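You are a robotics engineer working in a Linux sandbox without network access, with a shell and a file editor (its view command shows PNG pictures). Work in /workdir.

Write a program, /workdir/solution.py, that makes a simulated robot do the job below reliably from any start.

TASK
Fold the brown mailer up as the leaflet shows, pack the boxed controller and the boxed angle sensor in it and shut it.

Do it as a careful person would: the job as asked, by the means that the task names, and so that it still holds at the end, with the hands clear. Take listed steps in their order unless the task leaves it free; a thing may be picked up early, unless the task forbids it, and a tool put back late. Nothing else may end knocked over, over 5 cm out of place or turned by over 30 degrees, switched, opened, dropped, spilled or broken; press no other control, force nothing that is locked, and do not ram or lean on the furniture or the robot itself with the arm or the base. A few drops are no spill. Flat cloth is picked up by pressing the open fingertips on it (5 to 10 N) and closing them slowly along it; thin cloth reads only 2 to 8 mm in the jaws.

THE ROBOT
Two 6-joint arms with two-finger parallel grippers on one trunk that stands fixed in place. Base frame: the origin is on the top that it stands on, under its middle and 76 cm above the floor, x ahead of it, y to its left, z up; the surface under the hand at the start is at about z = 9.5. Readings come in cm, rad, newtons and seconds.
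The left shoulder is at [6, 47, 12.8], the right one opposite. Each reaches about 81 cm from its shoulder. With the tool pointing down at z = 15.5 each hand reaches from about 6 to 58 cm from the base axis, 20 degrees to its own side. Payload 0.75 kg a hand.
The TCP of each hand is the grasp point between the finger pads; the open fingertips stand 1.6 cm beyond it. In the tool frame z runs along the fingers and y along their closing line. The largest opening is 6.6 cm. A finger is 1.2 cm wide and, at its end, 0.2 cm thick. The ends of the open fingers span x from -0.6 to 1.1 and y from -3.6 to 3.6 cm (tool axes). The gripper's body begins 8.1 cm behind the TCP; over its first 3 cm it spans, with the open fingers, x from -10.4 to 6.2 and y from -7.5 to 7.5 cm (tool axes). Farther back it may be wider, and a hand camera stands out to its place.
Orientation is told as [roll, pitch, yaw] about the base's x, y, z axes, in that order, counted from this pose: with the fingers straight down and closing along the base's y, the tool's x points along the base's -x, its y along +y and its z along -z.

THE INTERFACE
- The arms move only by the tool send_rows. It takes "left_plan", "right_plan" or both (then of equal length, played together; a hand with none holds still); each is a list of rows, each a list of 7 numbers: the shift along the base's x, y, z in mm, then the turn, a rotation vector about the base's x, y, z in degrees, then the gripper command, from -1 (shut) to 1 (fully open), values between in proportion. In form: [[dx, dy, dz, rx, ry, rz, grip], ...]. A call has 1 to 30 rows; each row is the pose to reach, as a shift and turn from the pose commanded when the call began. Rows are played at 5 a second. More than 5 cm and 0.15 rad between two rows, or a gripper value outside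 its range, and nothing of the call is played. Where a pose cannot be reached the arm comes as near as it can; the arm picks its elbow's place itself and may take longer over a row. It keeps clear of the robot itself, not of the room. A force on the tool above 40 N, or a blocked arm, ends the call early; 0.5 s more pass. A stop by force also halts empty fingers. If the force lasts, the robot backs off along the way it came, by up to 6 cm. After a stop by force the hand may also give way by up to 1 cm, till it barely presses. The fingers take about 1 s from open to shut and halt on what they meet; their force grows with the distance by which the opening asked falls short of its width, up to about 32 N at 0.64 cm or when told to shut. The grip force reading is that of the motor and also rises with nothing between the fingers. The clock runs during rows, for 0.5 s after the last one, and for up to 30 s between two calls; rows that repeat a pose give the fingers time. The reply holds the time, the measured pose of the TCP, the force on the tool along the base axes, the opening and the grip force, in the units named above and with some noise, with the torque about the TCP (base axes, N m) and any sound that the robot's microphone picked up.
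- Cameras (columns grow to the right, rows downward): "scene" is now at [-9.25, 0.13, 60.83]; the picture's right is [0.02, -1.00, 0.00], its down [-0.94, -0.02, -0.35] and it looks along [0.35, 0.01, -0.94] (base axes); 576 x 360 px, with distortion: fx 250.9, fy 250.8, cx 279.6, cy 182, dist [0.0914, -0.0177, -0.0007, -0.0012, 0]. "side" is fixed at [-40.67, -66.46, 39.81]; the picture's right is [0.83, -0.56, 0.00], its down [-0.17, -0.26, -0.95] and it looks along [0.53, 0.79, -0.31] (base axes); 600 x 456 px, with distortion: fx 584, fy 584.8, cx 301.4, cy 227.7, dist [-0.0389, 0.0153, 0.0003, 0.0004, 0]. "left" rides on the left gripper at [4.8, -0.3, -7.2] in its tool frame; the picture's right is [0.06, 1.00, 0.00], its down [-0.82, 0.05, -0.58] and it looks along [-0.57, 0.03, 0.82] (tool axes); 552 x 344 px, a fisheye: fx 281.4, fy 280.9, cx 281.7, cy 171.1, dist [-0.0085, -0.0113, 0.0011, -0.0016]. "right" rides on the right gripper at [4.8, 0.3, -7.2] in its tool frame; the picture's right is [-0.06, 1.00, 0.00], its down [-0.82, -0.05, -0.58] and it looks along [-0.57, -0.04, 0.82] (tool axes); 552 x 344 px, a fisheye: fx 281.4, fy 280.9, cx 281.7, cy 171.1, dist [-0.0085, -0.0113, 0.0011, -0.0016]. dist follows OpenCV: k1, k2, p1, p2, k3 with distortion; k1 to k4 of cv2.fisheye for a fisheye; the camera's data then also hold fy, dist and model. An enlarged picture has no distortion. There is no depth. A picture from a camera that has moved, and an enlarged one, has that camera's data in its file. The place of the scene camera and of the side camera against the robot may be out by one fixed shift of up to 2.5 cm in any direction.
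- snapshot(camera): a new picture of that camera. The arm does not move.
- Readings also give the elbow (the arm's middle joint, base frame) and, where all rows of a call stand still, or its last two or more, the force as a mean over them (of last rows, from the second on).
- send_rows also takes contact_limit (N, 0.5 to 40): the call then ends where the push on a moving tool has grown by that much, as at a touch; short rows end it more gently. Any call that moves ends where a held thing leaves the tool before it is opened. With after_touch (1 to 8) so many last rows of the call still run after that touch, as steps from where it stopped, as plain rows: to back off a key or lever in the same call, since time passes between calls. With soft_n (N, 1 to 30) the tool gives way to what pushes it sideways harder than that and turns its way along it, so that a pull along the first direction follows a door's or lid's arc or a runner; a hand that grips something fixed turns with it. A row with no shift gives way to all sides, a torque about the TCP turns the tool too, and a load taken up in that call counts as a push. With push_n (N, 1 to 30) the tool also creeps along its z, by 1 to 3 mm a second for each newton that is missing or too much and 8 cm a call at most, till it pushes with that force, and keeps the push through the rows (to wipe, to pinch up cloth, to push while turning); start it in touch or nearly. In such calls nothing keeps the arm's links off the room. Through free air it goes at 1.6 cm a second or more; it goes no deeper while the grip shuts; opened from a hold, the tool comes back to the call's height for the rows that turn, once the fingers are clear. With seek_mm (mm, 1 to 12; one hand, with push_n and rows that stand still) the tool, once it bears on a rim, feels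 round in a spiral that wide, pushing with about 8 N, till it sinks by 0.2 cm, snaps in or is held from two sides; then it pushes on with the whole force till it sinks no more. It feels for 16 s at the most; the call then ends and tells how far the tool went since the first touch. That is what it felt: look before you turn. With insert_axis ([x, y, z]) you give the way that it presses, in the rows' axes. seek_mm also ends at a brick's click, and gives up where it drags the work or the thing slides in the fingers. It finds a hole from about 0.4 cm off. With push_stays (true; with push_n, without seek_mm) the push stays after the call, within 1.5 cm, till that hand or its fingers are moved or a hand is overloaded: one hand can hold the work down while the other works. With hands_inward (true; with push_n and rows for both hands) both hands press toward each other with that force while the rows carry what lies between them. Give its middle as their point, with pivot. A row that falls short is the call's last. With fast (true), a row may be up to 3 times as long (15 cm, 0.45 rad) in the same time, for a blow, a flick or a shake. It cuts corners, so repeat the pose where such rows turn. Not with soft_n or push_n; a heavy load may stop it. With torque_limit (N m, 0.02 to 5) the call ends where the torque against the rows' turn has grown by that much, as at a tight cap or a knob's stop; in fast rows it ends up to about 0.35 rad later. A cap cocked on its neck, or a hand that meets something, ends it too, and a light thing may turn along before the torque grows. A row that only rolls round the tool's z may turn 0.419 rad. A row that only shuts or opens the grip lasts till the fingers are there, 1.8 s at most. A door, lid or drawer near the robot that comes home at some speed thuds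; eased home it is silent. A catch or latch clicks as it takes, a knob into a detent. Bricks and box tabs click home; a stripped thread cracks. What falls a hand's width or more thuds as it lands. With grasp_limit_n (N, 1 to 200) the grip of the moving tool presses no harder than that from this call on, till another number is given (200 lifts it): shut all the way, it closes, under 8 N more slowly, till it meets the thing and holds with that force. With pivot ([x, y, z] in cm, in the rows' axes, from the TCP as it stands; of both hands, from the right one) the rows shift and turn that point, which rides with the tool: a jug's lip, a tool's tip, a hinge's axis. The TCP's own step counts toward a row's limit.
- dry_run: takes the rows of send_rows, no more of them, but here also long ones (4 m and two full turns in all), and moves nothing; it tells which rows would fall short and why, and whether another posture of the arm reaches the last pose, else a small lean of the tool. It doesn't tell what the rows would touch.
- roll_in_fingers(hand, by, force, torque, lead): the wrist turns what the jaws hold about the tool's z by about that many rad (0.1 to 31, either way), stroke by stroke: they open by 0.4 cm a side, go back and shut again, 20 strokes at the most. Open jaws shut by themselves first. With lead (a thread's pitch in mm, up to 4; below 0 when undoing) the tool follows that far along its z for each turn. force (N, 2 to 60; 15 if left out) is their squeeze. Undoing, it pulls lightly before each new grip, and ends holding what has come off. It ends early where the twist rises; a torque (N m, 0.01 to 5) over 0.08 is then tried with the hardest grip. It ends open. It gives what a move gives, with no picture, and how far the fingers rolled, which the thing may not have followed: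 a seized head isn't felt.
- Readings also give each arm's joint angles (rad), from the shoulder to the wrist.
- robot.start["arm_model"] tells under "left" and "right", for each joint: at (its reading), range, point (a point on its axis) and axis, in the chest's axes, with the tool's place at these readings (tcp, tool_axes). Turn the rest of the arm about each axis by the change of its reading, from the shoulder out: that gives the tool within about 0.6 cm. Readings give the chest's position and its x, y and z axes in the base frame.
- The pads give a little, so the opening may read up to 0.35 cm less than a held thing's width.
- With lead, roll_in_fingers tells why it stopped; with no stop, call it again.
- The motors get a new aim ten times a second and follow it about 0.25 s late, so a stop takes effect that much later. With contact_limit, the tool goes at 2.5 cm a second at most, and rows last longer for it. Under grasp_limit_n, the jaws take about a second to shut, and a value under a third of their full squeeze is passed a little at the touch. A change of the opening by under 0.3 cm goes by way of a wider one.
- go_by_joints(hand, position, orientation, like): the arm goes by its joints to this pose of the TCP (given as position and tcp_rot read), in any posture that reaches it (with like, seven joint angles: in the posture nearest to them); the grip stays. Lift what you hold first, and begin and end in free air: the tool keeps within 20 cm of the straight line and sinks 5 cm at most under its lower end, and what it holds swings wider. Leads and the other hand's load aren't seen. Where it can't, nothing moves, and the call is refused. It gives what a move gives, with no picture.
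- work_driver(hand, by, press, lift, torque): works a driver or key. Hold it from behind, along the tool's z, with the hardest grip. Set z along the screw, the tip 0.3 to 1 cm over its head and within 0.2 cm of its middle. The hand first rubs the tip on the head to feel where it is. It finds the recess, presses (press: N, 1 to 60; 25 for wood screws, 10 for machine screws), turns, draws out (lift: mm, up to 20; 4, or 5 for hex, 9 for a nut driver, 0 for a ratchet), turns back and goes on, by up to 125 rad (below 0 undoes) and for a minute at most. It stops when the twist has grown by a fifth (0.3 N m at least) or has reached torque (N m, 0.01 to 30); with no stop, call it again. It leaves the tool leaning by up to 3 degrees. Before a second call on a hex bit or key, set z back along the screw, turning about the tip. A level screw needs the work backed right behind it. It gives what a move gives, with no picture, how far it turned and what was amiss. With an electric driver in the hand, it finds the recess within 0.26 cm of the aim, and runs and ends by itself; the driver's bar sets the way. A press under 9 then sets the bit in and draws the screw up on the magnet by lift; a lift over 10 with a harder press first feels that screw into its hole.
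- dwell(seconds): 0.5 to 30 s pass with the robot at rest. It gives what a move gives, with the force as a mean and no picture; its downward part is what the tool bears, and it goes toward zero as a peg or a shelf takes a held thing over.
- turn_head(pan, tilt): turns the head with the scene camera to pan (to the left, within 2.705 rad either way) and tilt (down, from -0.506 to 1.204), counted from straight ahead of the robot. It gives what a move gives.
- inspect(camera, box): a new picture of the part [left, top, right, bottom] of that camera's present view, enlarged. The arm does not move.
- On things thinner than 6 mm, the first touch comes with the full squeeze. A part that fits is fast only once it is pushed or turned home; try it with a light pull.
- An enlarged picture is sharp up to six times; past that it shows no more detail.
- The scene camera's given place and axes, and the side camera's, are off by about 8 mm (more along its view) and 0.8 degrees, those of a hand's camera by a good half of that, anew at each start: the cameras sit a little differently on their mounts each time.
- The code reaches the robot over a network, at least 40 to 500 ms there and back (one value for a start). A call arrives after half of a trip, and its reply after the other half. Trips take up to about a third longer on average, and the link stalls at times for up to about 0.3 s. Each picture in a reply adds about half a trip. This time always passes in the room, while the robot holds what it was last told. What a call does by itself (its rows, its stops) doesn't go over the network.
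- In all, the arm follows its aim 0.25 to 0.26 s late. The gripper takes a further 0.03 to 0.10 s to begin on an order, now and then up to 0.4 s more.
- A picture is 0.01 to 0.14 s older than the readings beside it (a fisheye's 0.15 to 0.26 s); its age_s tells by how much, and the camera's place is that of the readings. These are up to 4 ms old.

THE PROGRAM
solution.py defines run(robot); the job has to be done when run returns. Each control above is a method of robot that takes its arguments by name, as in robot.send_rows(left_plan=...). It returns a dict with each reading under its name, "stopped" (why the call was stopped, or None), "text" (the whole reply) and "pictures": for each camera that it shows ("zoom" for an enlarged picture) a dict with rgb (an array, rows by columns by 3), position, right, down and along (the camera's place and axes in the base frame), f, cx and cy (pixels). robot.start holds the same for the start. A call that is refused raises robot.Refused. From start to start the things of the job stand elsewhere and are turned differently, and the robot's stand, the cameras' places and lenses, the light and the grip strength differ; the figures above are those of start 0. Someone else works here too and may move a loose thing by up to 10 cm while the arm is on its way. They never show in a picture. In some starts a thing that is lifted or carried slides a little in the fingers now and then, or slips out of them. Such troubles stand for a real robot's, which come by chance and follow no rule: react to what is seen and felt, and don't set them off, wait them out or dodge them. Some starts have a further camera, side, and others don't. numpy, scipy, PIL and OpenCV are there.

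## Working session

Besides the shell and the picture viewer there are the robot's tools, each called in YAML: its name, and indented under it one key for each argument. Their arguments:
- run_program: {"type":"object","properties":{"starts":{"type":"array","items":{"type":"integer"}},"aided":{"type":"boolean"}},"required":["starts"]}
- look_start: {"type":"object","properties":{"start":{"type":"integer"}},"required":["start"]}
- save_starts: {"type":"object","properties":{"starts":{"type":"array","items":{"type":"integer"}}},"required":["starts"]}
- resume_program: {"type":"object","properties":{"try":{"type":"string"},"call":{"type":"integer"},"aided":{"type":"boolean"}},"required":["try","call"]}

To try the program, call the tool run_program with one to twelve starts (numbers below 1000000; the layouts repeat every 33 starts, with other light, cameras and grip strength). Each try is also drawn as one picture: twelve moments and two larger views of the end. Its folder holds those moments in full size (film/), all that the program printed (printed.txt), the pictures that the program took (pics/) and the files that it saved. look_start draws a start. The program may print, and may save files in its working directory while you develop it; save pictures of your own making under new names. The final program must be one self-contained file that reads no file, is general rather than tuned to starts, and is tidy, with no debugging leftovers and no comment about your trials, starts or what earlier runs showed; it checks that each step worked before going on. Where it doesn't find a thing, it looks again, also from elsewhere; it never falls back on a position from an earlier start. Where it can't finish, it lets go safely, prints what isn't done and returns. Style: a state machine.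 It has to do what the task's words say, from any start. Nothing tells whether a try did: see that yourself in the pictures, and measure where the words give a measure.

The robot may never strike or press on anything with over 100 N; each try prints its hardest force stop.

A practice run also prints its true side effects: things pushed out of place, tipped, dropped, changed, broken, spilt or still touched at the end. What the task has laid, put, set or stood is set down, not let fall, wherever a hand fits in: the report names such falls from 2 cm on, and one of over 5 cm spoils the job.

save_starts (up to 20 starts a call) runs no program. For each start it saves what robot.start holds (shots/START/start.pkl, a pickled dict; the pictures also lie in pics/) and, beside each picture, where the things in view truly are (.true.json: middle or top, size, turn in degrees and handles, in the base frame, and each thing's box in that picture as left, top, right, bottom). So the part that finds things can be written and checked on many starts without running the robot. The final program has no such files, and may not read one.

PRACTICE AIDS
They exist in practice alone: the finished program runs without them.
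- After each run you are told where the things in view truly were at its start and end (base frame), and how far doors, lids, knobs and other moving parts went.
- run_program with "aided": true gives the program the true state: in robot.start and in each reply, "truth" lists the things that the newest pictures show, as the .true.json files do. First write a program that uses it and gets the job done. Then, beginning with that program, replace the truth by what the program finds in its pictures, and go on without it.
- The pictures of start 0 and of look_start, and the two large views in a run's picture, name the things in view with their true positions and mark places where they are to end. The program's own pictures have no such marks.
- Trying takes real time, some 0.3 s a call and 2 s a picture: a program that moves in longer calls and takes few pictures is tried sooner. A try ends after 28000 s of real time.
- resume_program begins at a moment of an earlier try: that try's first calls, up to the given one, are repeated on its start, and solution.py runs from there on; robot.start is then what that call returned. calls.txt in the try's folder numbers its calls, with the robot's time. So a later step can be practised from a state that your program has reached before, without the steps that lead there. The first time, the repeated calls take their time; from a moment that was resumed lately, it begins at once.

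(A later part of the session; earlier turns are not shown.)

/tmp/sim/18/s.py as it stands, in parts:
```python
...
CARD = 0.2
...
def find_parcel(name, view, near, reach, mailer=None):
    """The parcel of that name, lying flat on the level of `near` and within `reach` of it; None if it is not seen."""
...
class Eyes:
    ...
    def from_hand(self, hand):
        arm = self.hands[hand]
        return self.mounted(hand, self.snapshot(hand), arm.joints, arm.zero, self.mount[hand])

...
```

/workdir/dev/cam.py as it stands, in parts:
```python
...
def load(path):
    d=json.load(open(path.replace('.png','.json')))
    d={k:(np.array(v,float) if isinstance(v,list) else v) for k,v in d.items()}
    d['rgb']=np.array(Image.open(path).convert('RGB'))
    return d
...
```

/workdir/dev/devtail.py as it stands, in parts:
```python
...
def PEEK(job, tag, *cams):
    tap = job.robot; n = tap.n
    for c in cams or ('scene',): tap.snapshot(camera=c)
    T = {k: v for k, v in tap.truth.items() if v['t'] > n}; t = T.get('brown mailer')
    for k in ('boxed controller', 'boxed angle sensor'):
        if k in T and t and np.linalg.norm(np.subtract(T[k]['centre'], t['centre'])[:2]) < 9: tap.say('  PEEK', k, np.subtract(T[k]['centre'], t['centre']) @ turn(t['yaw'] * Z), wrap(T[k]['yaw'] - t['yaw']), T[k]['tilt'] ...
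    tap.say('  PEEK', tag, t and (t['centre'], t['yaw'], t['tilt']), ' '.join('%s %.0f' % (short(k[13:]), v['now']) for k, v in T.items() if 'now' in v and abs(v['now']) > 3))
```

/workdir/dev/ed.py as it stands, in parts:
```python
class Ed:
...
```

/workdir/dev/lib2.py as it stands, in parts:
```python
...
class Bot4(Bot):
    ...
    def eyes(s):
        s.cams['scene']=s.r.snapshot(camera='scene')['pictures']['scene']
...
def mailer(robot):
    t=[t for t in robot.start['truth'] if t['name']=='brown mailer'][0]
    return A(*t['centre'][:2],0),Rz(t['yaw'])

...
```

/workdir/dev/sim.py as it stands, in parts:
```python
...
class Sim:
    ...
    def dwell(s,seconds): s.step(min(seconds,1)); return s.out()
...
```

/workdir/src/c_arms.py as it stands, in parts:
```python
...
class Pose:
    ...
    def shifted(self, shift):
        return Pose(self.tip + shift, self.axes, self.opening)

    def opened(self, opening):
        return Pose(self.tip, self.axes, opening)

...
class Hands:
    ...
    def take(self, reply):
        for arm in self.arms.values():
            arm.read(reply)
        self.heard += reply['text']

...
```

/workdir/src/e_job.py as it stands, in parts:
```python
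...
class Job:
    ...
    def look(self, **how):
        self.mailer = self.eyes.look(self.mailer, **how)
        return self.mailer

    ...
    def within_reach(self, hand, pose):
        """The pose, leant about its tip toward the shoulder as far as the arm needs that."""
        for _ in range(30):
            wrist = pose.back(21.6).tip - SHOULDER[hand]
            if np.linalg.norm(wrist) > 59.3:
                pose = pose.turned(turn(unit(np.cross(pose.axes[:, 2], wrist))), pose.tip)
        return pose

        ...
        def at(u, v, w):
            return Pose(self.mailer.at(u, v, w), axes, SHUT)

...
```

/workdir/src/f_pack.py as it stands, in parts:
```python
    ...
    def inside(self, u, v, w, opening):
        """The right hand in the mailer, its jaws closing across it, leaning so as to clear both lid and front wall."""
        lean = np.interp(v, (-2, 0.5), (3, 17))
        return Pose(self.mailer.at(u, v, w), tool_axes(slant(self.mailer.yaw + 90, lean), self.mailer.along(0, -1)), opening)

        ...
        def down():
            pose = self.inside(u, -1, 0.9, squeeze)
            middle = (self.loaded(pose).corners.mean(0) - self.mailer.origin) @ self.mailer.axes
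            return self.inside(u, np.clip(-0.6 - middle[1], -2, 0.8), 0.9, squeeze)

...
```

```bash
cd /workdir && cat src/b_vision.py src/d_boxes.py src/d_eyes.py
```

```text
# ---------------------------------------------------------------- pictures

DARK = np.log(85)


class View:
    """A picture with its camera's lens and place."""

    def __init__(self, picture):
        self.position = np.array(picture['position'], float)
        self.axes = Rotation.from_matrix(np.array([picture[k] for k in ('right', 'down', 'along')], float).T).as_matrix()
        self.focal = vec(picture['f'], picture.get('fy', picture['f']))
        self.centre = vec(picture['cx'], picture['cy'])
        self.fisheye = picture.get('model') == 'fisheye'
        self.dist = np.array(picture.get('dist', np.zeros(5)), float)
        self.rgb = np.asarray(picture['rgb'])
        self.size = vec(*self.rgb.shape[1::-1])
        self.logs = np.log(cv2.GaussianBlur(self.rgb.astype(np.float32), (0, 0), 0.6) + 10)
        red, _, blue = np.moveaxis(self.logs, 2, 0)
        self.layers = np.dstack([red - blue, blue, red])
        self.cast = np.clip(np.median((self.logs - blue[..., None])[red > DARK - 0.5], 0), -0.15, (0.3, 0.15, 0))

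    def project(self, points):
        local = (points - self.position) @ self.axes
        k = self.dist
        if self.fisheye:
            radius = np.hypot(local[..., 0], local[..., 1]) + 1e-9
            angle = np.minimum(np.arctan2(radius, local[..., 2]), 1.4)
            flat = local[..., :2] * (angle * np.polyval([*k[::-1], 1], angle ** 2) / radius)[..., None]
        else:
            flat = local[..., :2] / np.maximum(local[..., 2:], 1e-3)
            x, y = flat[..., 0], flat[..., 1]
            r2 = np.minimum(x * x + y * y, 3)
            scale = np.polyval([k[4], k[1], k[0], 1], r2)
            flat = np.stack([x * scale + 2 * k[2] * x * y + k[3] * (r2 + 2 * x * x),
                             y * scale + 2 * k[3] * x * y + k[2] * (r2 + 2 * y * y)], -1)
        return flat * self.focal + self.centre

    def inside(self, pixels, margin=2):
        return ((pixels > margin) & (pixels < self.size - 1 - margin)).all(-1)

    def sample(self, pixels):
        """Warmth (log red over blue), log blue and log red at a grid of pixels."""
        return cv2.remap(self.layers, pixels.astype(np.float32), None, cv2.INTER_LINEAR, borderMode=cv2.BORDER_REPLICATE)

    def moved(self, shift, rotation_vector, about=None):
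        other = copy.copy(self)
        about = self.position if about is None else about
        rotation = turn(rotation_vector)
        other.position, other.axes = about + shift + rotation @ (self.position - about), rotation @ self.axes
        return other


def make_edges(spacing=0.35):
    """Points along the rim of each panel, with the rim's direction, its outward normal and whether it is a crease."""
    rows = []
    for index, (name, (parent, pivot, axis, outline)) in enumerate(PANELS.items()):
        corners = np.array(outline, float)
        hinges = [(vec(*p), vec(*a), np.array(o) @ vec(*a)) for n, (up, p, a, o) in PANELS.items() if up == name]
        for a, b in zip(corners, np.roll(corners, -1, 0)):
            tangent = unit(b - a)
            normal = vec(tangent[1], -tangent[0])
            normal *= np.sign(normal @ (a - corners.mean(0)))
            if parent and abs(tangent @ axis) > 0.999 and abs((a - pivot) @ normal) < 1e-6:
                continue
            count = max(1, round(np.linalg.norm(b - a) / spacing))
            for t in (np.arange(count) + 0.5) / count:
                p = a + t * (b - a)
                crease = any(abs(tangent @ d) > 0.999 and abs((p - q) @ normal) < 1e-6 and span.min() < p @ d < span.max()
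                             for q, d, span in hinges)
                if name != 'front wall' or abs(p[0]) > 1.3:
                    rows.append((index, *p, 0, *tangent, 0, *normal, 0, crease))
    rows = np.array(rows)
    return rows[:, 0].astype(int), rows[:, 1:4], rows[:, 4:7], rows[:, 7:10], rows[:, 10] > 0


def make_bounds():
    """For each panel, the lines that bound it, as rows (a, b, c) with a u + b v + c < 0 inside."""
    bounds = []
    for _, _, _, outline in PANELS.values():
        corners = np.array(outline, float)
        normals = unit(np.roll(corners, -1, 0) - corners) @ [[0, -1], [1, 0]]
        normals *= np.sign(((corners - corners.mean(0)) * normals).sum(1))[:, None]
        bounds.append(np.c_[normals, -(normals * corners).sum(1)])
    return bounds


EDGE_PANEL, EDGE_POINT, EDGE_TANGENT, EDGE_NORMAL, EDGE_CREASE = make_edges()
BOUNDS = make_bounds()


def stacked_frames(mailer):
    frames = mailer.frames()
    return np.array([frames[n][0] for n in NAMES]), np.array([frames[n][1] for n in NAMES])


def apply(axes, vectors):
    return np.einsum('nij,nj->ni', axes, vectors)


def first_hit(frames, eye, points):
    """How far along each line from the eye (0) through a point (1) the first card lies; infinite if none does."""
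    nearest = np.full(len(points), np.inf)
    for axes, origin, bounds in zip(*frames, BOUNDS):
        start, ray = (eye - origin) @ axes, (points - eye) @ axes
        t = -start[2] / np.where(abs(ray[:, 2]) < 1e-9, 1e-9, ray[:, 2])
        hit = ((start[:2] + t[:, None] * ray[:, :2]) @ bounds[:, :2].T + bounds[:, 2]).max(1) < 0.02
        nearest = np.where(hit & (t > 0) & (t < nearest), t, nearest)
    return nearest


class Outline:
    """The mailer's edges that a view should show, and where the picture has them."""

    def __init__(self, mailer, view, reach):
        frames = stacked_frames(mailer)
        axes = frames[0][EDGE_PANEL]
        points = apply(axes, EDGE_POINT) + frames[1][EDGE_PANEL]
        tangent, normal = apply(axes, EDGE_TANGENT), apply(axes, EDGE_NORMAL)
        distance = np.linalg.norm(points - view.position, axis=1)
        ray = (points - view.position) / distance[:, None]
        across = unit(np.cross(ray, tangent))
        across *= np.where((across * normal).sum(1) < 0, -1, 1)[:, None]
        seen = (1 - first_hit(frames, view.position, points)) * distance < 0.3
        seen &= view.inside(view.project(points)) & (abs((ray * tangent).sum(1)) < 0.9)
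        clear = np.ones(len(points), bool)
        for gap in (0.12, 0.3, 0.55):
            clear &= np.isinf(first_hit(frames, view.position, points + gap * across))
        keep = seen & clear
        self.panel = EDGE_PANEL[keep]
        face = np.sign((axes[:, :, 2] * across).sum(1))[:, None]
        self.local = (EDGE_POINT + face * CARD / 2 * Z)[keep]
        points = self.points(frames)
        pixels = view.project(points)
        step = (view.project(points + 0.05 * across[keep]) - pixels) / 0.05
        self.normal = unit(view.project(points + 0.05 * tangent[keep]) - pixels) @ [[0, -1], [1, 0]]
        self.normal *= np.sign((self.normal * step).sum(1))[:, None]
        self.scale = (self.normal * step).sum(1)
        self.target, self.weight, self.plain = pixels, np.zeros(len(pixels)), np.zeros(len(pixels))
        if len(pixels):
            self.search(view, pixels, reach)

    def points(self, frames):
        return apply(frames[0][self.panel], self.local) + frames[1][self.panel]

    def search(self, view, pixels, reach):
        """Finds the step from warm card to a paler, greyer ground along each edge's normal."""
        pitch = np.maximum(0.6, 0.06 * self.scale)
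        count = int(np.ceil((reach * self.scale / pitch).max())) + 6
        steps = np.arange(-count, count + 1)
        grid = pixels[:, None] + (pitch[:, None] * steps)[..., None] * self.normal[:, None]
        warmth, blue, red = np.moveaxis(view.sample(grid), 2, 0)

        def mean(values, first, last):
            return sum(np.roll(values, -k, 1) for k in range(first, last + 1)) / (last - first + 1)

        offset = pitch[:, None] * steps / self.scale[:, None]
        score = np.minimum(mean(warmth, -5, -2) - mean(warmth, 2, 5), 0.45)
        score *= (mean(blue, 2, 5) > mean(blue, -5, -2) - 0.15) & (abs(steps) < count - 5) & view.inside(grid, 4)
        slope = np.roll(blue - warmth, -1, 1) - np.roll(blue - warmth, 1, 1)
        merit = (score > 0.22) * (score + 0.4 * np.clip(slope, 0, 0.6)) * np.maximum(0, 1 - 0.5 * (offset / reach) ** 2)
        rows, best = np.arange(len(pixels))[:, None], merit.argmax(1)[:, None]
        around = np.clip(best + np.arange(-2, 5), 0, 2 * count)
        rise = np.roll(np.exp(blue), -1, 1) - np.roll(np.exp(blue), 1, 1)
        pull = np.maximum(rise[rows, around], 1) ** 2
        found = (steps[around] * pull).sum(1) / pull.sum(1)
        self.target = pixels + (pitch * found)[:, None] * self.normal
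        self.weight = (merit[rows, best][:, 0] > 0.15) * 1.0
        self.plain = np.maximum(self.weight, np.minimum(red[:, count - 5], red[:, count + 5]) > DARK)

    def misfit(self, frames, view):
        """How far (cm) each edge lies from where the picture has it."""
        return ((view.project(self.points(frames)) - self.target) * self.normal).sum(1) / self.scale


def fit(build, spread, reaches=(1.6, 1.0, 0.6, 0.4, 0.3, 0.3)):
    """Finds the changes x, expected within `spread`, for which the mailer and the views of build(x) agree best.

    Gives x, its covariance, the number of edge points that agree and their share of those in plain view."""
    spread = np.array(spread, float)
    x = np.zeros(len(spread))
    for reach in reaches:
        mailer, views = build(x)
        outlines = [Outline(mailer, view, reach) for view in views]

        def misfit(x):
            mailer, views = build(x)
            frames = stacked_frames(mailer)
            return np.concatenate([o.misfit(frames, v) for o, v in zip(outlines, views)])

        error = misfit(x)
        slopes = np.array([(misfit(x + 0.01 * d) - error) / 0.01 for d in np.eye(len(x))]).T
        found = np.concatenate([o.weight for o in outlines])
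        step = np.zeros(len(x))
        for width in (1.0, 0.5, 0.35, 0.25):
            weight = found / (1 + ((error + slopes @ step) / (width * reach)) ** 2) ** 2 / 0.15 ** 2
            normal = (slopes.T * weight) @ slopes + np.diag(spread ** -2)
            step = -np.linalg.solve(normal, (slopes.T * weight) @ error + x / spread ** 2)
        x = x + step
    agree = int((found * (abs(error + slopes @ step) < 0.12)).sum())
    return x, np.linalg.inv(normal), agree, agree / max(1, sum(o.plain.sum() for o in outlines))


def search(mailer, view, shift, swing):
    """The mailer, moved by up to `shift` and turned by up to `swing` to where it covers most card in a whole view."""
    warmth, _, red = np.moveaxis(view.layers, 2, 0)
    warmth = warmth - np.median(warmth[red > DARK])
    card = np.where((warmth > 0.25) & (warmth < 1.1), 1, np.where(red > DARK, -1, 0)).astype(np.float32)
    card = cv2.GaussianBlur(card, (0, 0), 1.5)
    frames, outline = stacked_frames(mailer), ~EDGE_CREASE & (np.arange(len(EDGE_CREASE)) % 4 == 0)
    points = (apply(frames[0][EDGE_PANEL], EDGE_POINT - 0.9 * EDGE_NORMAL) + frames[1][EDGE_PANEL])[outline]
    steps = np.arange(-shift, shift + 0.1, 1.0)
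    shifts = np.array([(x, y, 0) for x in steps for y in steps])
    best = (-np.inf,)
    for angle in np.arange(-swing, swing + 0.1, 5):
        pixels = view.project((points - mailer.origin) @ turn(angle * Z).T + mailer.origin + shifts[:, None])
        scores = cv2.remap(card, pixels.astype(np.float32), None, cv2.INTER_LINEAR).mean(1)
        best = max(best, (scores.max() - 1e-4 * abs(angle), angle, scores.argmax()))
    found = Mailer(mailer.origin + shifts[best[2]], mailer.yaw + best[1])
    return found.folded(mailer.fold)


def finger_outline():
    """Points and directions along the silhouette of the open fingertips, in the tool's axes."""
    lines = (((1.45, 4.6, -1), (0.92, 3.45, 1.64)), ((0.92, 3.3, 1.64), (-0.08, 3.3, 1.65)), ((-0.08, 3.3, 1.65), (-0.54, 3.3, -1)))
    rows = [(vec(1, s, 1) * (vec(*a) + t * (vec(*b) - a)), s * vec(1, s, 1) * unit(vec(*b) - a))
            for s in (1, -1) for a, b in lines for t in np.linspace(0.15, 0.85, 9)]
    return np.array([r[0] for r in rows]), np.array([r[1] for r in rows])


def mount_shift(view, tcp, axes):
    """How far (tool axes) a hand's camera sits from its given place, told from its own fingers; None if unclear."""
    local, tangent = finger_outline()
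    shift = np.zeros(3)

    def pixels(shift):
        return view.project(tcp + (local - shift) @ axes.T)

    for reach in (36, 24, 12, 6, 4):
        here = pixels(shift)
        normal = unit(pixels(shift - 0.05 * tangent) - here) @ [[0, 1], [-1, 0]]
        normal *= np.sign(normal[12, 0] * (view.centre[0] - here[12, 0]))
        steps = np.arange(-reach - 4, reach + 5)
        red = view.sample(here[:, None] + steps[:, None] * normal[:, None])[..., 2]
        rise = sum(np.roll(red, -k, 1) - np.roll(red, k, 1) for k in (1, 2, 3)) / 3
        merit = np.minimum(rise, 0.8) * (np.roll(red, 3, 1) < DARK + 0.2) * (abs(steps) <= reach) * (1 - 0.4 * (steps / reach) ** 2)
        rows, around = np.arange(len(here))[:, None], np.clip(merit.argmax(1)[:, None] + np.arange(-3, 4), 0, len(steps) - 1)
        pull = np.maximum((np.roll(np.exp(red), -1, 1) - np.roll(np.exp(red), 1, 1))[rows, around], 1) ** 2
        offset, clear = (steps[around] * pull).sum(1) / pull.sum(1), merit.max(1) > 0.3

        def misfit(shift):
            return np.r_[clear * (((pixels(shift) - here) * normal).sum(1) - offset), shift / 0.4]

        shift = least_squares(misfit, shift, loss='cauchy', f_scale=reach / 4).x
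    return shift if (clear & (abs(misfit(shift)[:-3]) < 2)).mean() > 0.75 else None


def table_edge(view):
    """The x of the table's near edge: the line along y at which the picture steps most to a brighter grey."""
    x, y = np.meshgrid(np.arange(-20, -2, 0.1), np.r_[-34:-8:0.5, 8:34:0.5])
    warmth, _, red = np.moveaxis(view.sample(view.project(np.stack([x, y, 0 * x], -1))), 2, 0)
    rise = abs(red[:, 8:] - red[:, :-8]) * (abs(warmth[:, 8:] - warmth[:, :-8]) < 0.15)
    return float(x[0, 4 + np.median(rise, 0).argmax()])

# ---------------------------------------------------------------- the boxed parts

PARCELS = {'controller': vec(7.8, 5.6, 2.0), 'angle sensor': vec(6.2, 4.0, 1.9)}
BAND = 0.17
TRAY = 0.4


class Parcel:
    """A boxed part: the middle of its top, and its axes (along, across, up). A white band runs along its top."""

    def __init__(self, name, top, axes):
        self.name, self.size, self.top, self.axes = name, PARCELS[name], top, axes

    def moved(self, shift=(0, 0, 0), rotation_vector=(0, 0, 0)):
        return Parcel(self.name, self.top + self.axes @ shift, self.axes @ turn(rotation_vector))

    @property
    def corners(self):
        return self.top + np.array([(a, b, c) for a in (-0.5, 0.5) for b in (-0.5, 0.5) for c in (-1, 0)]) * self.size @ self.axes.T

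    def match(self, view, reach, pitch, mailer=None):
        """Shifts the parcel within the plane of its top to where a view best shows its colour and its edges.

        Gives a score from 0 to 1 and the shifted parcel. What is out of sight counts for little."""
        length, width = np.round(self.size[:2] / pitch).astype(int)
        band, spare = round(BAND * width), np.round(np.broadcast_to(reach, 2) / pitch).astype(int)
        along, across = (pitch * (np.arange(n + 2 * k + 1) - n / 2 - k) for n, k in zip((length, width), spare))
        points = self.top + np.dstack(np.meshgrid(along, across)) @ self.axes[:, :2].T
        pixels = view.project(points)
        logs = cv2.remap(view.logs, pixels.astype(np.float32), None, cv2.INTER_LINEAR) - view.cast
        red, green, blue = np.moveaxis(logs, 2, 0)
        colour = np.clip(((blue - red if self.name == 'controller' else green - blue - 2 * abs(red - green)) - 0.1) / 0.3, 0, 1)
        sides, ends = (np.tanh(np.linalg.norm(np.gradient(logs, axis=axis), axis=2) / 0.25) for axis in (0, 1))
        shown = view.inside(pixels)
        if mailer:
            shown &= first_hit(stacked_frames(mailer), view.position, points.reshape(-1, 3)).reshape(shown.shape) > 0.98

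        def mean(values, rows, columns):
            sums = cv2.integral(np.dstack([values * shown + 0.1 * ~shown, shown + 0.25 * ~shown]))
            (top, bottom), (left, right) = ([slice(i, i + 2 * k + 1) for i in (a, b + 1)] for (a, b), k in zip((rows, columns), spare[::-1]))
            sums = sums[bottom, right] - sums[top, right] - sums[bottom, left] + sums[top, left]
            return sums[..., 0] / sums[..., 1]

        edges = sum(mean(sides, (row, row), (0, length)) for row in (0, band, width))
        edges += sum(mean(ends, (0, width), (column, column)) for column in (0, length))
        filled = mean(colour, (band, width), (0, length)) - 0.5 * mean(colour, (0, band), (0, length))
        scores = edges / 5 * np.sqrt(np.clip(filled, 0, 1))
        row, column = np.unravel_index(scores.argmax(), scores.shape)
        return scores.max(), self.moved(pitch * vec(column - spare[0], row - spare[1], 0))


def best_match(parcels, *how):
    return max((parcel.match(*how) for parcel in parcels), key=lambda result: result[0])


def find_parcel(name, view, near, reach, mailer=None):
    """The parcel of that name, lying flat on the level of `near` and within `reach` of it; None if it is not seen."""
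    found = Parcel(name, near + PARCELS[name][2] * Z, np.eye(3))
    for angles, reach, pitch in ((range(0, 360, 8), reach, 0.3), (np.r_[-8:9:2, 172:189:2], 1.8, 0.15), (range(-2, 3), 0.4, 0.1)):
        score, found = best_match([found.moved(rotation_vector=angle * Z) for angle in angles], view, reach, pitch, mailer)
    SAY('  parcel', name, found.top, round(heading(found.axes[:, 0]), 1), round(float(score), 2))
    return found if score > 0.3 else None


# ---------------------------------------------------------------- seeing and calibrating

JOINT_SPREAD = np.radians([1.6, 0.9, 0.9, 2.5, 2.0, 2.5])


class Eyes:
    """Takes pictures, corrects their cameras' places, and finds the mailer in them."""

    def __init__(self, robot, hands):
        self.robot, self.hands = robot, hands
        self.scene = None
        self.scene_fix = (np.zeros(3), np.zeros(3))
        self.mount = {hand: np.zeros(6) for hand in HANDS}

    def snapshot(self, camera):
        return View(self.robot.snapshot(camera=camera)['pictures'][camera])

    def wide(self):
        self.scene = self.snapshot('scene')
        return self.scene.moved(*self.scene_fix)

    def close(self, points):
        """An enlarged part of the scene camera's view that holds these points."""
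        pixels = self.scene.moved(*self.scene_fix).project(points)
        low, high = np.maximum(pixels.min(0) - 14, 0), np.minimum(pixels.max(0) + 14, self.scene.size)
        box = [int(v) for v in (*low, *high)]
        return View(self.robot.inspect(camera='scene', box=box)['pictures']['zoom']).moved(*self.scene_fix)

    def mounted(self, hand, view, joints, zero, mount):
        (tcp, axes), (true_tcp, true_axes) = forward(hand, joints), forward(hand, joints + zero)
        view = view.moved(axes @ mount[:3], axes @ mount[3:])
        return view.moved(true_tcp - tcp, turn_vector(true_axes @ axes.T), tcp)

    def from_hand(self, hand):
        arm = self.hands[hand]
        return self.mounted(hand, self.snapshot(hand), arm.joints, arm.zero, self.mount[hand])

    def place_camera(self, mailer, view, pivot, starts):
        """Where a camera must be to see the flat blank as it does: the view, its covariance, and the agreement."""
        results = []
        for start in starts:
            first = view.moved(np.zeros(3), start, pivot)
            x, covariance, agree, share = fit(lambda x: (mailer, [first.moved(x[:3], x[3:], pivot)]),
                                              [1.2] * 3 + [4] * 3, (3, 2.2, 1.5, 1, 0.6, 0.4, 0.3))
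            results.append((first.moved(x[:3], x[3:], pivot), covariance, agree, share))
        return max(results, key=lambda result: result[2])

    def solve(self, mailer, scene, shots, shifts):
        """Finds each arm's joint zeros and each camera's true place from pictures of the blank lying still."""
        given_scene, placed_scene = scene

        def unpack(x):
            return x[:3] * [1, 1, 0], x[2] * Z, {hand: x[3 + 12 * i:15 + 12 * i] for i, hand in enumerate(HANDS)}

        def difference(a, b, pivot):
            rotation = a.axes @ b.axes.T
            return np.r_[a.position + rotation @ (pivot - b.position) - pivot, turn_vector(rotation)]

        def misfit(x):
            shift, spin, arms = unpack(x)
            terms = [difference(placed_scene.moved(shift, spin, mailer.origin), given_scene, given_scene.position)
                     / [1.2, 1.2, 1.2, 0.8, 0.8, 0.8]]
            for hand, own in arms.items():
                known = len(shifts[hand]) > 0
                terms += [own[:6] / JOINT_SPREAD, own[9:] / 0.45,
                          (own[6:9] - np.median(shifts[hand], 0)) / 0.07 if known else own[6:9] / 0.4]
            for hand, joints, given, placed, pivot, weight in shots:
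                expected = self.mounted(hand, given, joints, arms[hand][:6], arms[hand][6:])
                terms.append(weight @ difference(placed.moved(shift, spin, mailer.origin), expected, pivot))
                terms.append((forward(hand, joints + arms[hand][:6])[0] - forward(hand, joints)[0]) / 0.8)
            return np.concatenate(terms)

        result = least_squares(misfit, np.zeros(27), loss='soft_l1', f_scale=2, x_scale='jac')
        shift, spin, arms = unpack(result.x)
        for hand, own in arms.items():
            self.hands[hand].calibrate(own[:6])
            self.mount[hand] = own[6:]
        fix = difference(placed_scene.moved(shift, spin, mailer.origin), given_scene, given_scene.position)
        self.scene_fix = (fix[:3], fix[3:])
        return Mailer(mailer.origin + shift, mailer.yaw + spin[2])

    def refine(self, mailer, views, loose, held):
        names = [name for name in mailer.fold if name in loose or 'top' not in name]

        def build(x):
            trial = copy.copy(mailer)
            trial.origin, trial.axes = mailer.origin + x[:3], turn(x[3:6]) @ mailer.axes
            trial.fold = {**mailer.fold, **{name: mailer.fold[name] + d for name, d in zip(names, x[6:])}}
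            return trial, views

        spread = [1.5, 1.5, 0.4 if held else 0.02, *[3 if held else 0.1] * 2, 8] + [loose.get(name, 1.5) for name in names]
        x, covariance, agree, share = fit(build, spread, (2.2, 1.6, 1.0, 0.6, 0.4, 0.3))
        found = build(x)[0]
        return found, agree, share

    def look(self, mailer, loose=None, hands=(), held=False):
        """The mailer as it now is, given how it was expected; `loose` tells by how much which folds may be off."""
        loose = loose or {}
        if not held:
            mailer = Mailer(mailer.origin, mailer.yaw).folded(mailer.fold)
        views = [self.from_hand(hand) for hand in hands]
        for attempt in range(2):
            frames = stacked_frames(mailer)
            close = self.close(apply(frames[0][EDGE_PANEL], EDGE_POINT) + frames[1][EDGE_PANEL])
            found, agree, share = self.refine(mailer, views + [close], loose, held)
            for name in (name for name in loose if loose[name] > 9 and share < 0.85):
                starts = [found.folded({name: mailer.fold[name] + k * loose[name]}) for k in (-1.5, 1.2)]
                found, agree, share = max([(found, agree, share)] + [self.refine(start, views + [close], loose, held) for start in starts],
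                                          key=lambda result: result[2])
            if share > 0.6 and agree > 40:
                return found
            mailer = search(mailer, self.wide(), 14, 50)
        raise Failed('the mailer is not to be made out in the pictures')
```

```bash
cd /workdir && cat dev/devtail.py dev/build.py dev/ed.py dev/par.sh dev/f.sh dev/st.py dev/lk.py; ls runs | tail -5
```

```text
# ======== development harness (not part of the final program)
import pickle, glob, os, time, traceback
np.set_printoptions(precision=2, suppress=True, linewidth=170)
class Tap:
    def __init__(s, r): s.r = r; s.start = r.start; s.Refused = r.Refused; s.t = r.start['time_s']; s.truth = {}; s.n = 0; s.f = open('log.txt', 'w'); s.note(r.start)
    def note(s, rep):
        s.t = rep['time_s'] + s.__dict__.get('dt', 0) if 'time_s' in rep else s.t
        if rep.get('truth') and rep.get('pictures'): s.truth.update({t['name']: dict(t, t=s.n) for t in rep['truth'] if 'boxed' in t['name'] or 'mailer' in t['name']})
        ex = [l for l in rep.get('text', '').split('\n') if l and not l.startswith(('left_', 'right_', 'time_s', 'chest', 'head', 'left joints', 'right joints', 'stops so'))]
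        if ex and 'left_position' in rep: s.say('TEXT', ex)
    def say(s, *a): print('%.0f #%d' % (s.t, s.n), *a, file=s.f, flush=True)
    def __getattr__(s, k):
        def f(**a):
            s.n += 1; rep = getattr(s.r, k)(**a); s.note(rep); return rep
        return f
def short(n): return ''.join(w[0] for w in n.split()).upper() + ('i' if 'wing' in n else '')
def compare(tap, m, tag, since=0):
    T = {k: v for k, v in tap.truth.items() if v['t'] > since}; t = T.get('brown mailer')
    o = 'at %s yaw %.1f' % (m.origin, m.yaw) + (' err %s %.1f tilt %s' % (m.origin - t['centre'], wrap(m.yaw - t['yaw']), t['tilt']) if t else '')
    for n, a in m.fold.items():
        b = T.get('brown mailer ' + n, {}).get('now')
        if abs(a) > 4 or (b is not None and abs(b) > 4): o += ' %s %.0f' % (short(n), a) + ('' if b is None else '/%.0f' % b)
    tap.say(tag, o)
def run(robot):
    tap = Tap(robot); job, state = Job(tap), 'wake'; S = {}; t0 = time.time(); G = globals(); os.makedirs('looks', exist_ok=True)
    def pack(): return copy.deepcopy((state, tap.n, {k: v for k, v in job.__dict__.items() if k not in ('robot', 'hands', 'eyes')}, job.hands.arms, {k: v for k, v in job.eyes.__dict__.items() if k not in ('robot', 'hands') and not callable(v)}))
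    class P(pickle.Pickler):
        def reducer_override(s, o): return (dict, ([('__c', type(o).__name__), ('d', {k: v for k, v in o.__dict__.items() if k not in ('layers', 'logs')})],)) if type(o).__name__ in ('Mailer', 'Arm', 'Pose', 'View', 'Parcel') else NotImplemented
    def thaw(o):
        if isinstance(o, dict) and '__c' in o: x = object.__new__(G[o['__c']]); x.__dict__.update(thaw(o['d'])); return x
        return {k: thaw(v) for k, v in o.items()} if isinstance(o, dict) else type(o)(thaw(v) for v in o) if isinstance(o, (list, tuple)) else o
    if tap.t > 0.2:
        S = pickle.load(open(RESUME(robot) if callable(RESUME) else '/workdir/runs/%s/state.pkl' % RESUME.split('@')[0], 'rb')); k = min(S, key=lambda k: abs(k - tap.t) if callable(RESUME) else abs(S[k][1] - int(RESUME.split('@')[1]))); S = {a: thaw(b) for a, b in S.items() if a <= k}
        state, tap.n, a, arms, e = copy.deepcopy(S[k]); job.__dict__.update(a); job.hands.arms.update(arms); job.hands.holder = job.hold and job.hold[0]; job.eyes.__dict__.update(e); state = STATE or state
        tap.say('resumed', k, state); tap.t = k if not callable(RESUME) else tap.t; tap.dt = tap.t - robot.start['time_s']
    G['SAY'] = tap.say
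    def show(tag, *hs):
        for h in hs or HANDS:
            a = job.hands[h]; tap.say(' ', tag, h[0], 'tip', a.pose.tip, 'err', a.pose.tip - a.aim.tip, 'rot', turn_vector(a.pose.axes @ a.aim.axes.T), 'F', a.force, 'w', a.width)
    G['SHOW'] = show
    refine = job.eyes.refine
    def refined(m, views, *a, **k):
        r = refine(m, views, *a, **k); compare(tap, r[0], '  look %d %.2f' % r[1:3], tap.n - len(views) - 1)
        P(open('looks/%03d.pkl' % tap.n, 'wb')).dump(dict(prior=m, views=views, args=a, found=r[0], truth={k: v for k, v in tap.truth.items() if v['t'] >= tap.n - len(views)})); return r
    job.eyes.refine = refined
    from_hand = job.eyes.from_hand
    def kept(hand):
        v = from_hand(hand); a = job.hands[hand].pose
        if state in ('pick', 'place', 'make_room'): P(open('looks/h%03d.pkl' % tap.n, 'wb')).dump(dict(view=v, pose=a, load=job.load, mailer=job.mailer))
        return v
    job.eyes.from_hand = kept
    try:
        while state != 'done' and (state != STOP):
            S[tap.t] = pack(); tap.say('STATE', state)
            if hasattr(type(robot), 'keep'): robot.keep(tap.t, state)
            state = job.step(state) if hasattr(job, 'step') else getattr(job, state)()
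        S[tap.t] = pack(); tap.say('END', state, 'cpu %.0f' % (time.time() - t0))
        if hasattr(type(robot), 'keep'): robot.keep(tap.t, state)
    except Exception:
        tb = traceback.format_exc().splitlines(); m = 'EXC %s | %s' % (tb[-1], ' > '.join(l.split('line ')[1].replace(', in ', ':') for l in tb if l.startswith('  File'))); tap.say(m); hasattr(type(robot), 'keep') or print(m)
    finally:
        P(open('state.pkl', 'wb')).dump(S); tap.f.close()
def PEEK(job, tag, *cams):
    tap = job.robot; n = tap.n
    for c in cams or ('scene',): tap.snapshot(camera=c)
    T = {k: v for k, v in tap.truth.items() if v['t'] > n}; t = T.get('brown mailer')
    for k in ('boxed controller', 'boxed angle sensor'):
        if k in T and t and np.linalg.norm(np.subtract(T[k]['centre'], t['centre'])[:2]) < 9: tap.say('  PEEK', k, np.subtract(T[k]['centre'], t['centre']) @ turn(t['yaw'] * Z), wrap(T[k]['yaw'] - t['yaw']), T[k]['tilt'])
    tap.say('  PEEK', tag, t and (t['centre'], t['yaw'], t['tilt']), ' '.join('%s %.0f' % (short(k[13:]), v['now']) for k, v in T.items() if 'now' in v and abs(v['now']) > 3))
"""build.py [final] [STOP=state] [RESUME=run] [STATE=state] [OUT=path] [X=extra file]"""
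import sys,glob
def build(final=False,STOP=None,RESUME=None,STATE=None,OUT='/workdir/solution.py',X=None):
    s='\n'.join(open(f).read() for f in sorted(glob.glob('/workdir/src/*.py')))
    if final: s=''.join(l for l in s.splitlines(True) if not l.strip().startswith(('SAY(','SHOW(')))
    else: s+=open('/workdir/dev/devtail.py').read()+'STOP=%r; RESUME=%r; STATE=%r\n'%(STOP,RESUME,STATE)+(open(X).read() if X else '')
    open(OUT,'w').write(s)
if __name__=='__main__': build('final' in sys.argv,**dict(a.split('=') for a in sys.argv[1:] if '=' in a))
class Ed:
    def __init__(s,p='/workdir/src/e_job.py'): s.p=p; s.s=open(p).read()
    def __call__(s,a,b):
        assert s.s.count(a)==1,(s.s.count(a),a); s.s=s.s.replace(a,b); open(s.p,'w').write(s.s)
    def between(s,a,b,new):
        assert s.s.count(a)==1,(s.s.count(a),a); i=s.s.index(a); j=s.s.index(b,i+1) if b else len(s.s); s.s=s.s[:i]+new+s.s[j:]; open(s.p,'w').write(s.s)
#!/bin/bash
# par.sh "18 15" args... : replica runs two at a time -> /tmp/oN
S=$1; shift; echo $S | tr ' ' '\n' | OMP_NUM_THREADS=1 OPENBLAS_NUM_THREADS=1 xargs -P2 -I{} sh -c "python3 /workdir/dev/sim.py {} $* > /tmp/o{} 2>&1"
for n in $S; do grep "^start\|near\|EXC\|Error" /tmp/o$n | cut -c1-330; done
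#!/bin/bash
sed -E 's/ (LFE|LBE|RFE|RBE|LOW|LWT|LIW|ROW|RWT|RIW) (8[3-9]|9[0-6])(\/[0-9]+)?//g; s/ rot \[[^]]*\]//; s/ +/ /g; s/ tilt 0//' | cut -c1-${1:-170}
import json,glob,pickle,sys,time
exec(''.join(open(f).read()+'\n' for f in sorted(glob.glob('/workdir/src/*.py'))))
np.set_printoptions(precision=2,suppress=True,linewidth=170); SAY=print; SHOW=lambda *a:0
def thaw(o):
    if isinstance(o,dict) and '__c' in o:
        x=object.__new__(globals()[o['__c']]); x.__dict__.update(thaw(o['d']))
        if o['__c']=='View':
            y=View(dict(position=x.position,right=x.axes[:,0],down=x.axes[:,1],along=x.axes[:,2],f=1,cx=0,cy=0,rgb=x.rgb)); x.layers=y.layers; x.logs=y.logs; x.cast=y.cast
        return x
    return {k:thaw(v) for k,v in o.items()} if isinstance(o,dict) else type(o)(thaw(v) for v in o) if isinstance(o,(list,tuple)) else o
def getjob(run,call=9999):
    S=pickle.load(open(glob.glob('/workdir/runs/%s*/state.pkl'%run)[0],'rb')); k=min(S,key=lambda k:abs(S[k][1]-call)); state,n,a,arms,e=thaw(S[k])
    class R: start=pickle.load(open('/workdir/shots/0/start.pkl','rb'))
    j=Job(R); j.__dict__.update(a); j.hands.arms.update(arms); j.eyes.__dict__.update(e); print(state,n); return j
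def getlook(run,n): return thaw(pickle.load(open(glob.glob('/workdir/runs/%s*/looks/%s.pkl'%(run,n if isinstance(n,str) else '%03d'%n))[0],'rb')))
"""lk.py DIR call [call...] [k=scale] [prior] : overlays of saved looks -> /tmp/m.png"""
import sys
exec(open('/workdir/dev/v.py').read())
def thaw(o):
    if isinstance(o,dict) and '__c' in o:
        x=object.__new__(globals()[o['__c']]); x.__dict__.update(thaw(o['d']))
        if o['__c']=='View':
            y=View(dict(position=x.position,right=x.axes[:,0],down=x.axes[:,1],along=x.axes[:,2],f=1,cx=0,cy=0,rgb=x.rgb)); x.layers=y.layers
        return x
    return {k:thaw(v) for k,v in o.items()} if isinstance(o,dict) else type(o)(thaw(v) for v in o) if isinstance(o,(list,tuple)) else o
def getlook(d,n):
    d=d if d.startswith('/') else '/tmp/sim/'+d if d.isdigit() else '/workdir/runs/'+d
    f=glob.glob(d+'/looks/%03d.pkl'%int(n))+glob.glob(d+'/looks_%03d.pkl'%int(n))+glob.glob(d+'/%03d.pkl'%int(n))
    return thaw(pickle.load(open(f[0],'rb')))
if __name__=='__main__':
    kw=dict(a.split('=') for a in sys.argv[2:] if '=' in a); ims=[]
    for n in [a for a in sys.argv[2:] if a.isdigit()]:
        L=getlook(sys.argv[1],n)
        for v in L['views']:
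            k=float(kw.get('w',460))/v.size[0]
            ims.append(cv2.resize(np.ascontiguousarray(v.rgb),None,fx=k,fy=k,interpolation=cv2.INTER_AREA) if 'raw' in sys.argv else overlay(L['prior' if 'prior' in sys.argv else 'found'],v,k,text=n))
    save(ims,min(len(ims),int(kw.get('c',2))))
053_start6
054_start6
055_start6
056_start6
057_start18
```

```bash
cd /workdir && cat > /tmp/e1.py <<'EOF'
import sys; sys.path.insert(0,'/workdir/dev')
from ed import Ed
e=Ed('/workdir/src/e_job.py')
e("'angle sensor': -2.4}","'angle sensor': -2.55}")
e=Ed('/workdir/src/f_pack.py')
e("opened(self.load.size[1] + 0.8)","opened(self.load.size[1] + 0.6)")
e("self.within_reach('right', down().shifted(7.5 * Z)))","self.within_reach('right', down().shifted(8.5 * Z)))")
e("""        find_parcel('controller', self.eyes.from_hand('right'), self.mailer.at(0, 0, CARD / 2), 5, self.mailer)
        low = self.inside(-2.8, 0.2, 0.7, 0.2)
""","""        low = self.inside(-2.7, 0.6, 0.7, 0.2)
""")
e("np.arange(0.7, 5.3, 0.5)","np.linspace(0.7, 4.4, 8)")
e("[low.opened(4), self.within_reach('right', low.opened(4).shifted(9 * Z))]","[low.opened(3.4), self.within_reach('right', low.opened(3.4).shifted(9 * Z))]")
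e=Ed('/workdir/src/g_shut.py')
e("""        self.look(loose={'back wall': 4, 'lid': 5, 'tuck flap': 5})
        grip = self.wall_pose""","""        self.look()
        grip = self.wall_pose""")
e("""        self.hands.take(self.robot.dwell(seconds=10))
        PEEK(self, 'later', 'scene', 'left')
""","")
EOF
python3 /tmp/e1.py && python3 dev/build.py RESUME=051_start18@208 && echo ok
```

```text
ok
```

resume_program:
  try: "051_start18"
  call: 208
  aided: true

```text
start 18: the program ran to its end; ended at 704 s after 152 calls; force stops 0; side effects: none; picture: runs/058_start18/film.png
truly, at the start (base frame, cm): brown mailer middle [10.4, 21.0, 0.1], turned -68.0 degrees; boxed controller middle [8.6, -22.5, 1.4], turned -96.0 degrees; brown mailer inside top [10.8, 21.2, 0.3], turned -68.0 degrees; boxed angle sensor middle [-0.1, -21.6, 1.4], turned -96.0 degrees; red battery lead middle [34.3, -5.0, 12.0]; red crocodile clip middle [40.9, -7.8, 20.3], turned -85.0 degrees; lead battery middle [44.3, -8.1, 14.9], turned -85.0 degrees; brown mailer right inner wall middle [17.2, 4.3, 0.1], turned to -0.0 degrees (shut 90.0, open 0.0); red motor switch middle [28.8, -21.0, 11.8], turned to 12.0 degrees (shut -12.0, open 12.0); brown mailer right wall top middle [15.9, 7.3, 0.1], turned to -0.0 degrees (shut 90.0, open 0.0); black switch box middle [28.8, -21.0, 10.5], turned -90.0 degrees; brown mailer right back ear middle [21.4, 14.7, 0.1], turned to 0.0 degrees (shut 90.0, open 0.0); brown mailer right lid wing middle [28.7, 18.1, 0.1], turned to 0.0 degrees (shut 90.0, open 0.0); grey usb cable middle [49.0, -1.1, 4.1]; brown mailer right outer wall middle [14.6, 10.5, 0.1], turned to -0.0 degrees (shut 90.0, open 0.0); black battery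 lead middle [40.1, -22.7, 13.5]
truly, at the end (base frame, cm): brown mailer middle [14.4, 15.2, 0.1], turned 168.0 degrees; boxed controller middle [10.5, 15.3, 1.3], turned -99.0 degrees; boxed angle sensor middle [16.9, 13.9, 1.2], turned 78.0 degrees; brown mailer tuck flap middle [15.2, 19.2, 12.4], turned to 69.3 degrees (shut 90.0, open 0.0); brown mailer lid middle [14.0, 13.6, 9.9], turned to 42.1 degrees (shut 90.0, open 0.0); brown mailer left lid wing middle [21.3, 13.8, 8.4], turned to 94.5 degrees (shut 90.0, open 0.0); brown mailer right lid wing middle [7.5, 16.7, 8.4], turned to 95.6 degrees (shut 90.0, open 0.0); brown mailer back wall middle [13.4, 10.5, 3.3], turned to 89.8 degrees (shut 90.0, open 0.0); brown mailer left wall top middle [22.1, 13.6, 6.4], turned to 92.4 degrees (shut 90.0, open 0.0); brown mailer front wall middle [15.4, 20.3, 3.2], turned to 84.4 degrees (shut 90.0, open 0.0); brown mailer right wall top middle [6.6, 16.9, 6.4], turned to 94.4 degrees (shut 90.0, open 0.0); brown mailer left front ear middle [22.8, 16.6, 3.3], turned to 89.4 degrees (shut 90.0, open 0.0); brown mailer left inner wall middle [21.8, 13.7, 3.3], turned to 87.0 degrees (shut 90.0, open 0.0); brown mailer left outer wall middle [22.4, 13.6, 3.3], turned to 89.6 degrees (shut 90.0, open 0.0); brown mailer right inner wall middle [6.9, 16.8, 3.3], turned to 85.0 degrees (shut 90.0, open 0.0); brown mailer right outer wall middle [6.3, 16.9, 3.3], turned to 89.6 degrees (shut 90.0, open 0.0)
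truly, parts that move: brown mailer right inner wall turns from 90 (shut) to 0 (open) degrees: -0 at the start, -0 to 85 on the way, 85 at the end; red motor switch turns from -12 (shut) to 12 (open) degrees: 12 at the start, 12 to 12 on the way, 12 at the end; brown mailer right wall top turns from 90 (shut) to 0 (open) degrees: -0 at the start, -0 to 94.9 on the way, 94.4 at the end; brown mailer right back ear turns from 90 (shut) to 0 (open) degrees: 0 at the start, 0 to 89.4 on the way, 89.4 at the end; brown mailer right lid wing turns from 90 (shut) to 0 (open) degrees: 0 at the start, 0 to 172 on the way, 95.6 at the end; brown mailer right outer wall turns from 90 (shut) to 0 (open) degrees: -0 at the start, -0 to 89.6 on the way, 89.6 at the end; brown mailer tuck flap turns from 90 (shut) to 0 (open) degrees: 0.7 at the start, -2.3 to 120.7 on the way, 69.3 at the end; brown mailer left lid wing turns from 90 (shut) to 0 (open) degrees: 1.3 at the start, 1.2 to 172 on the way, 94.5 at the end
```

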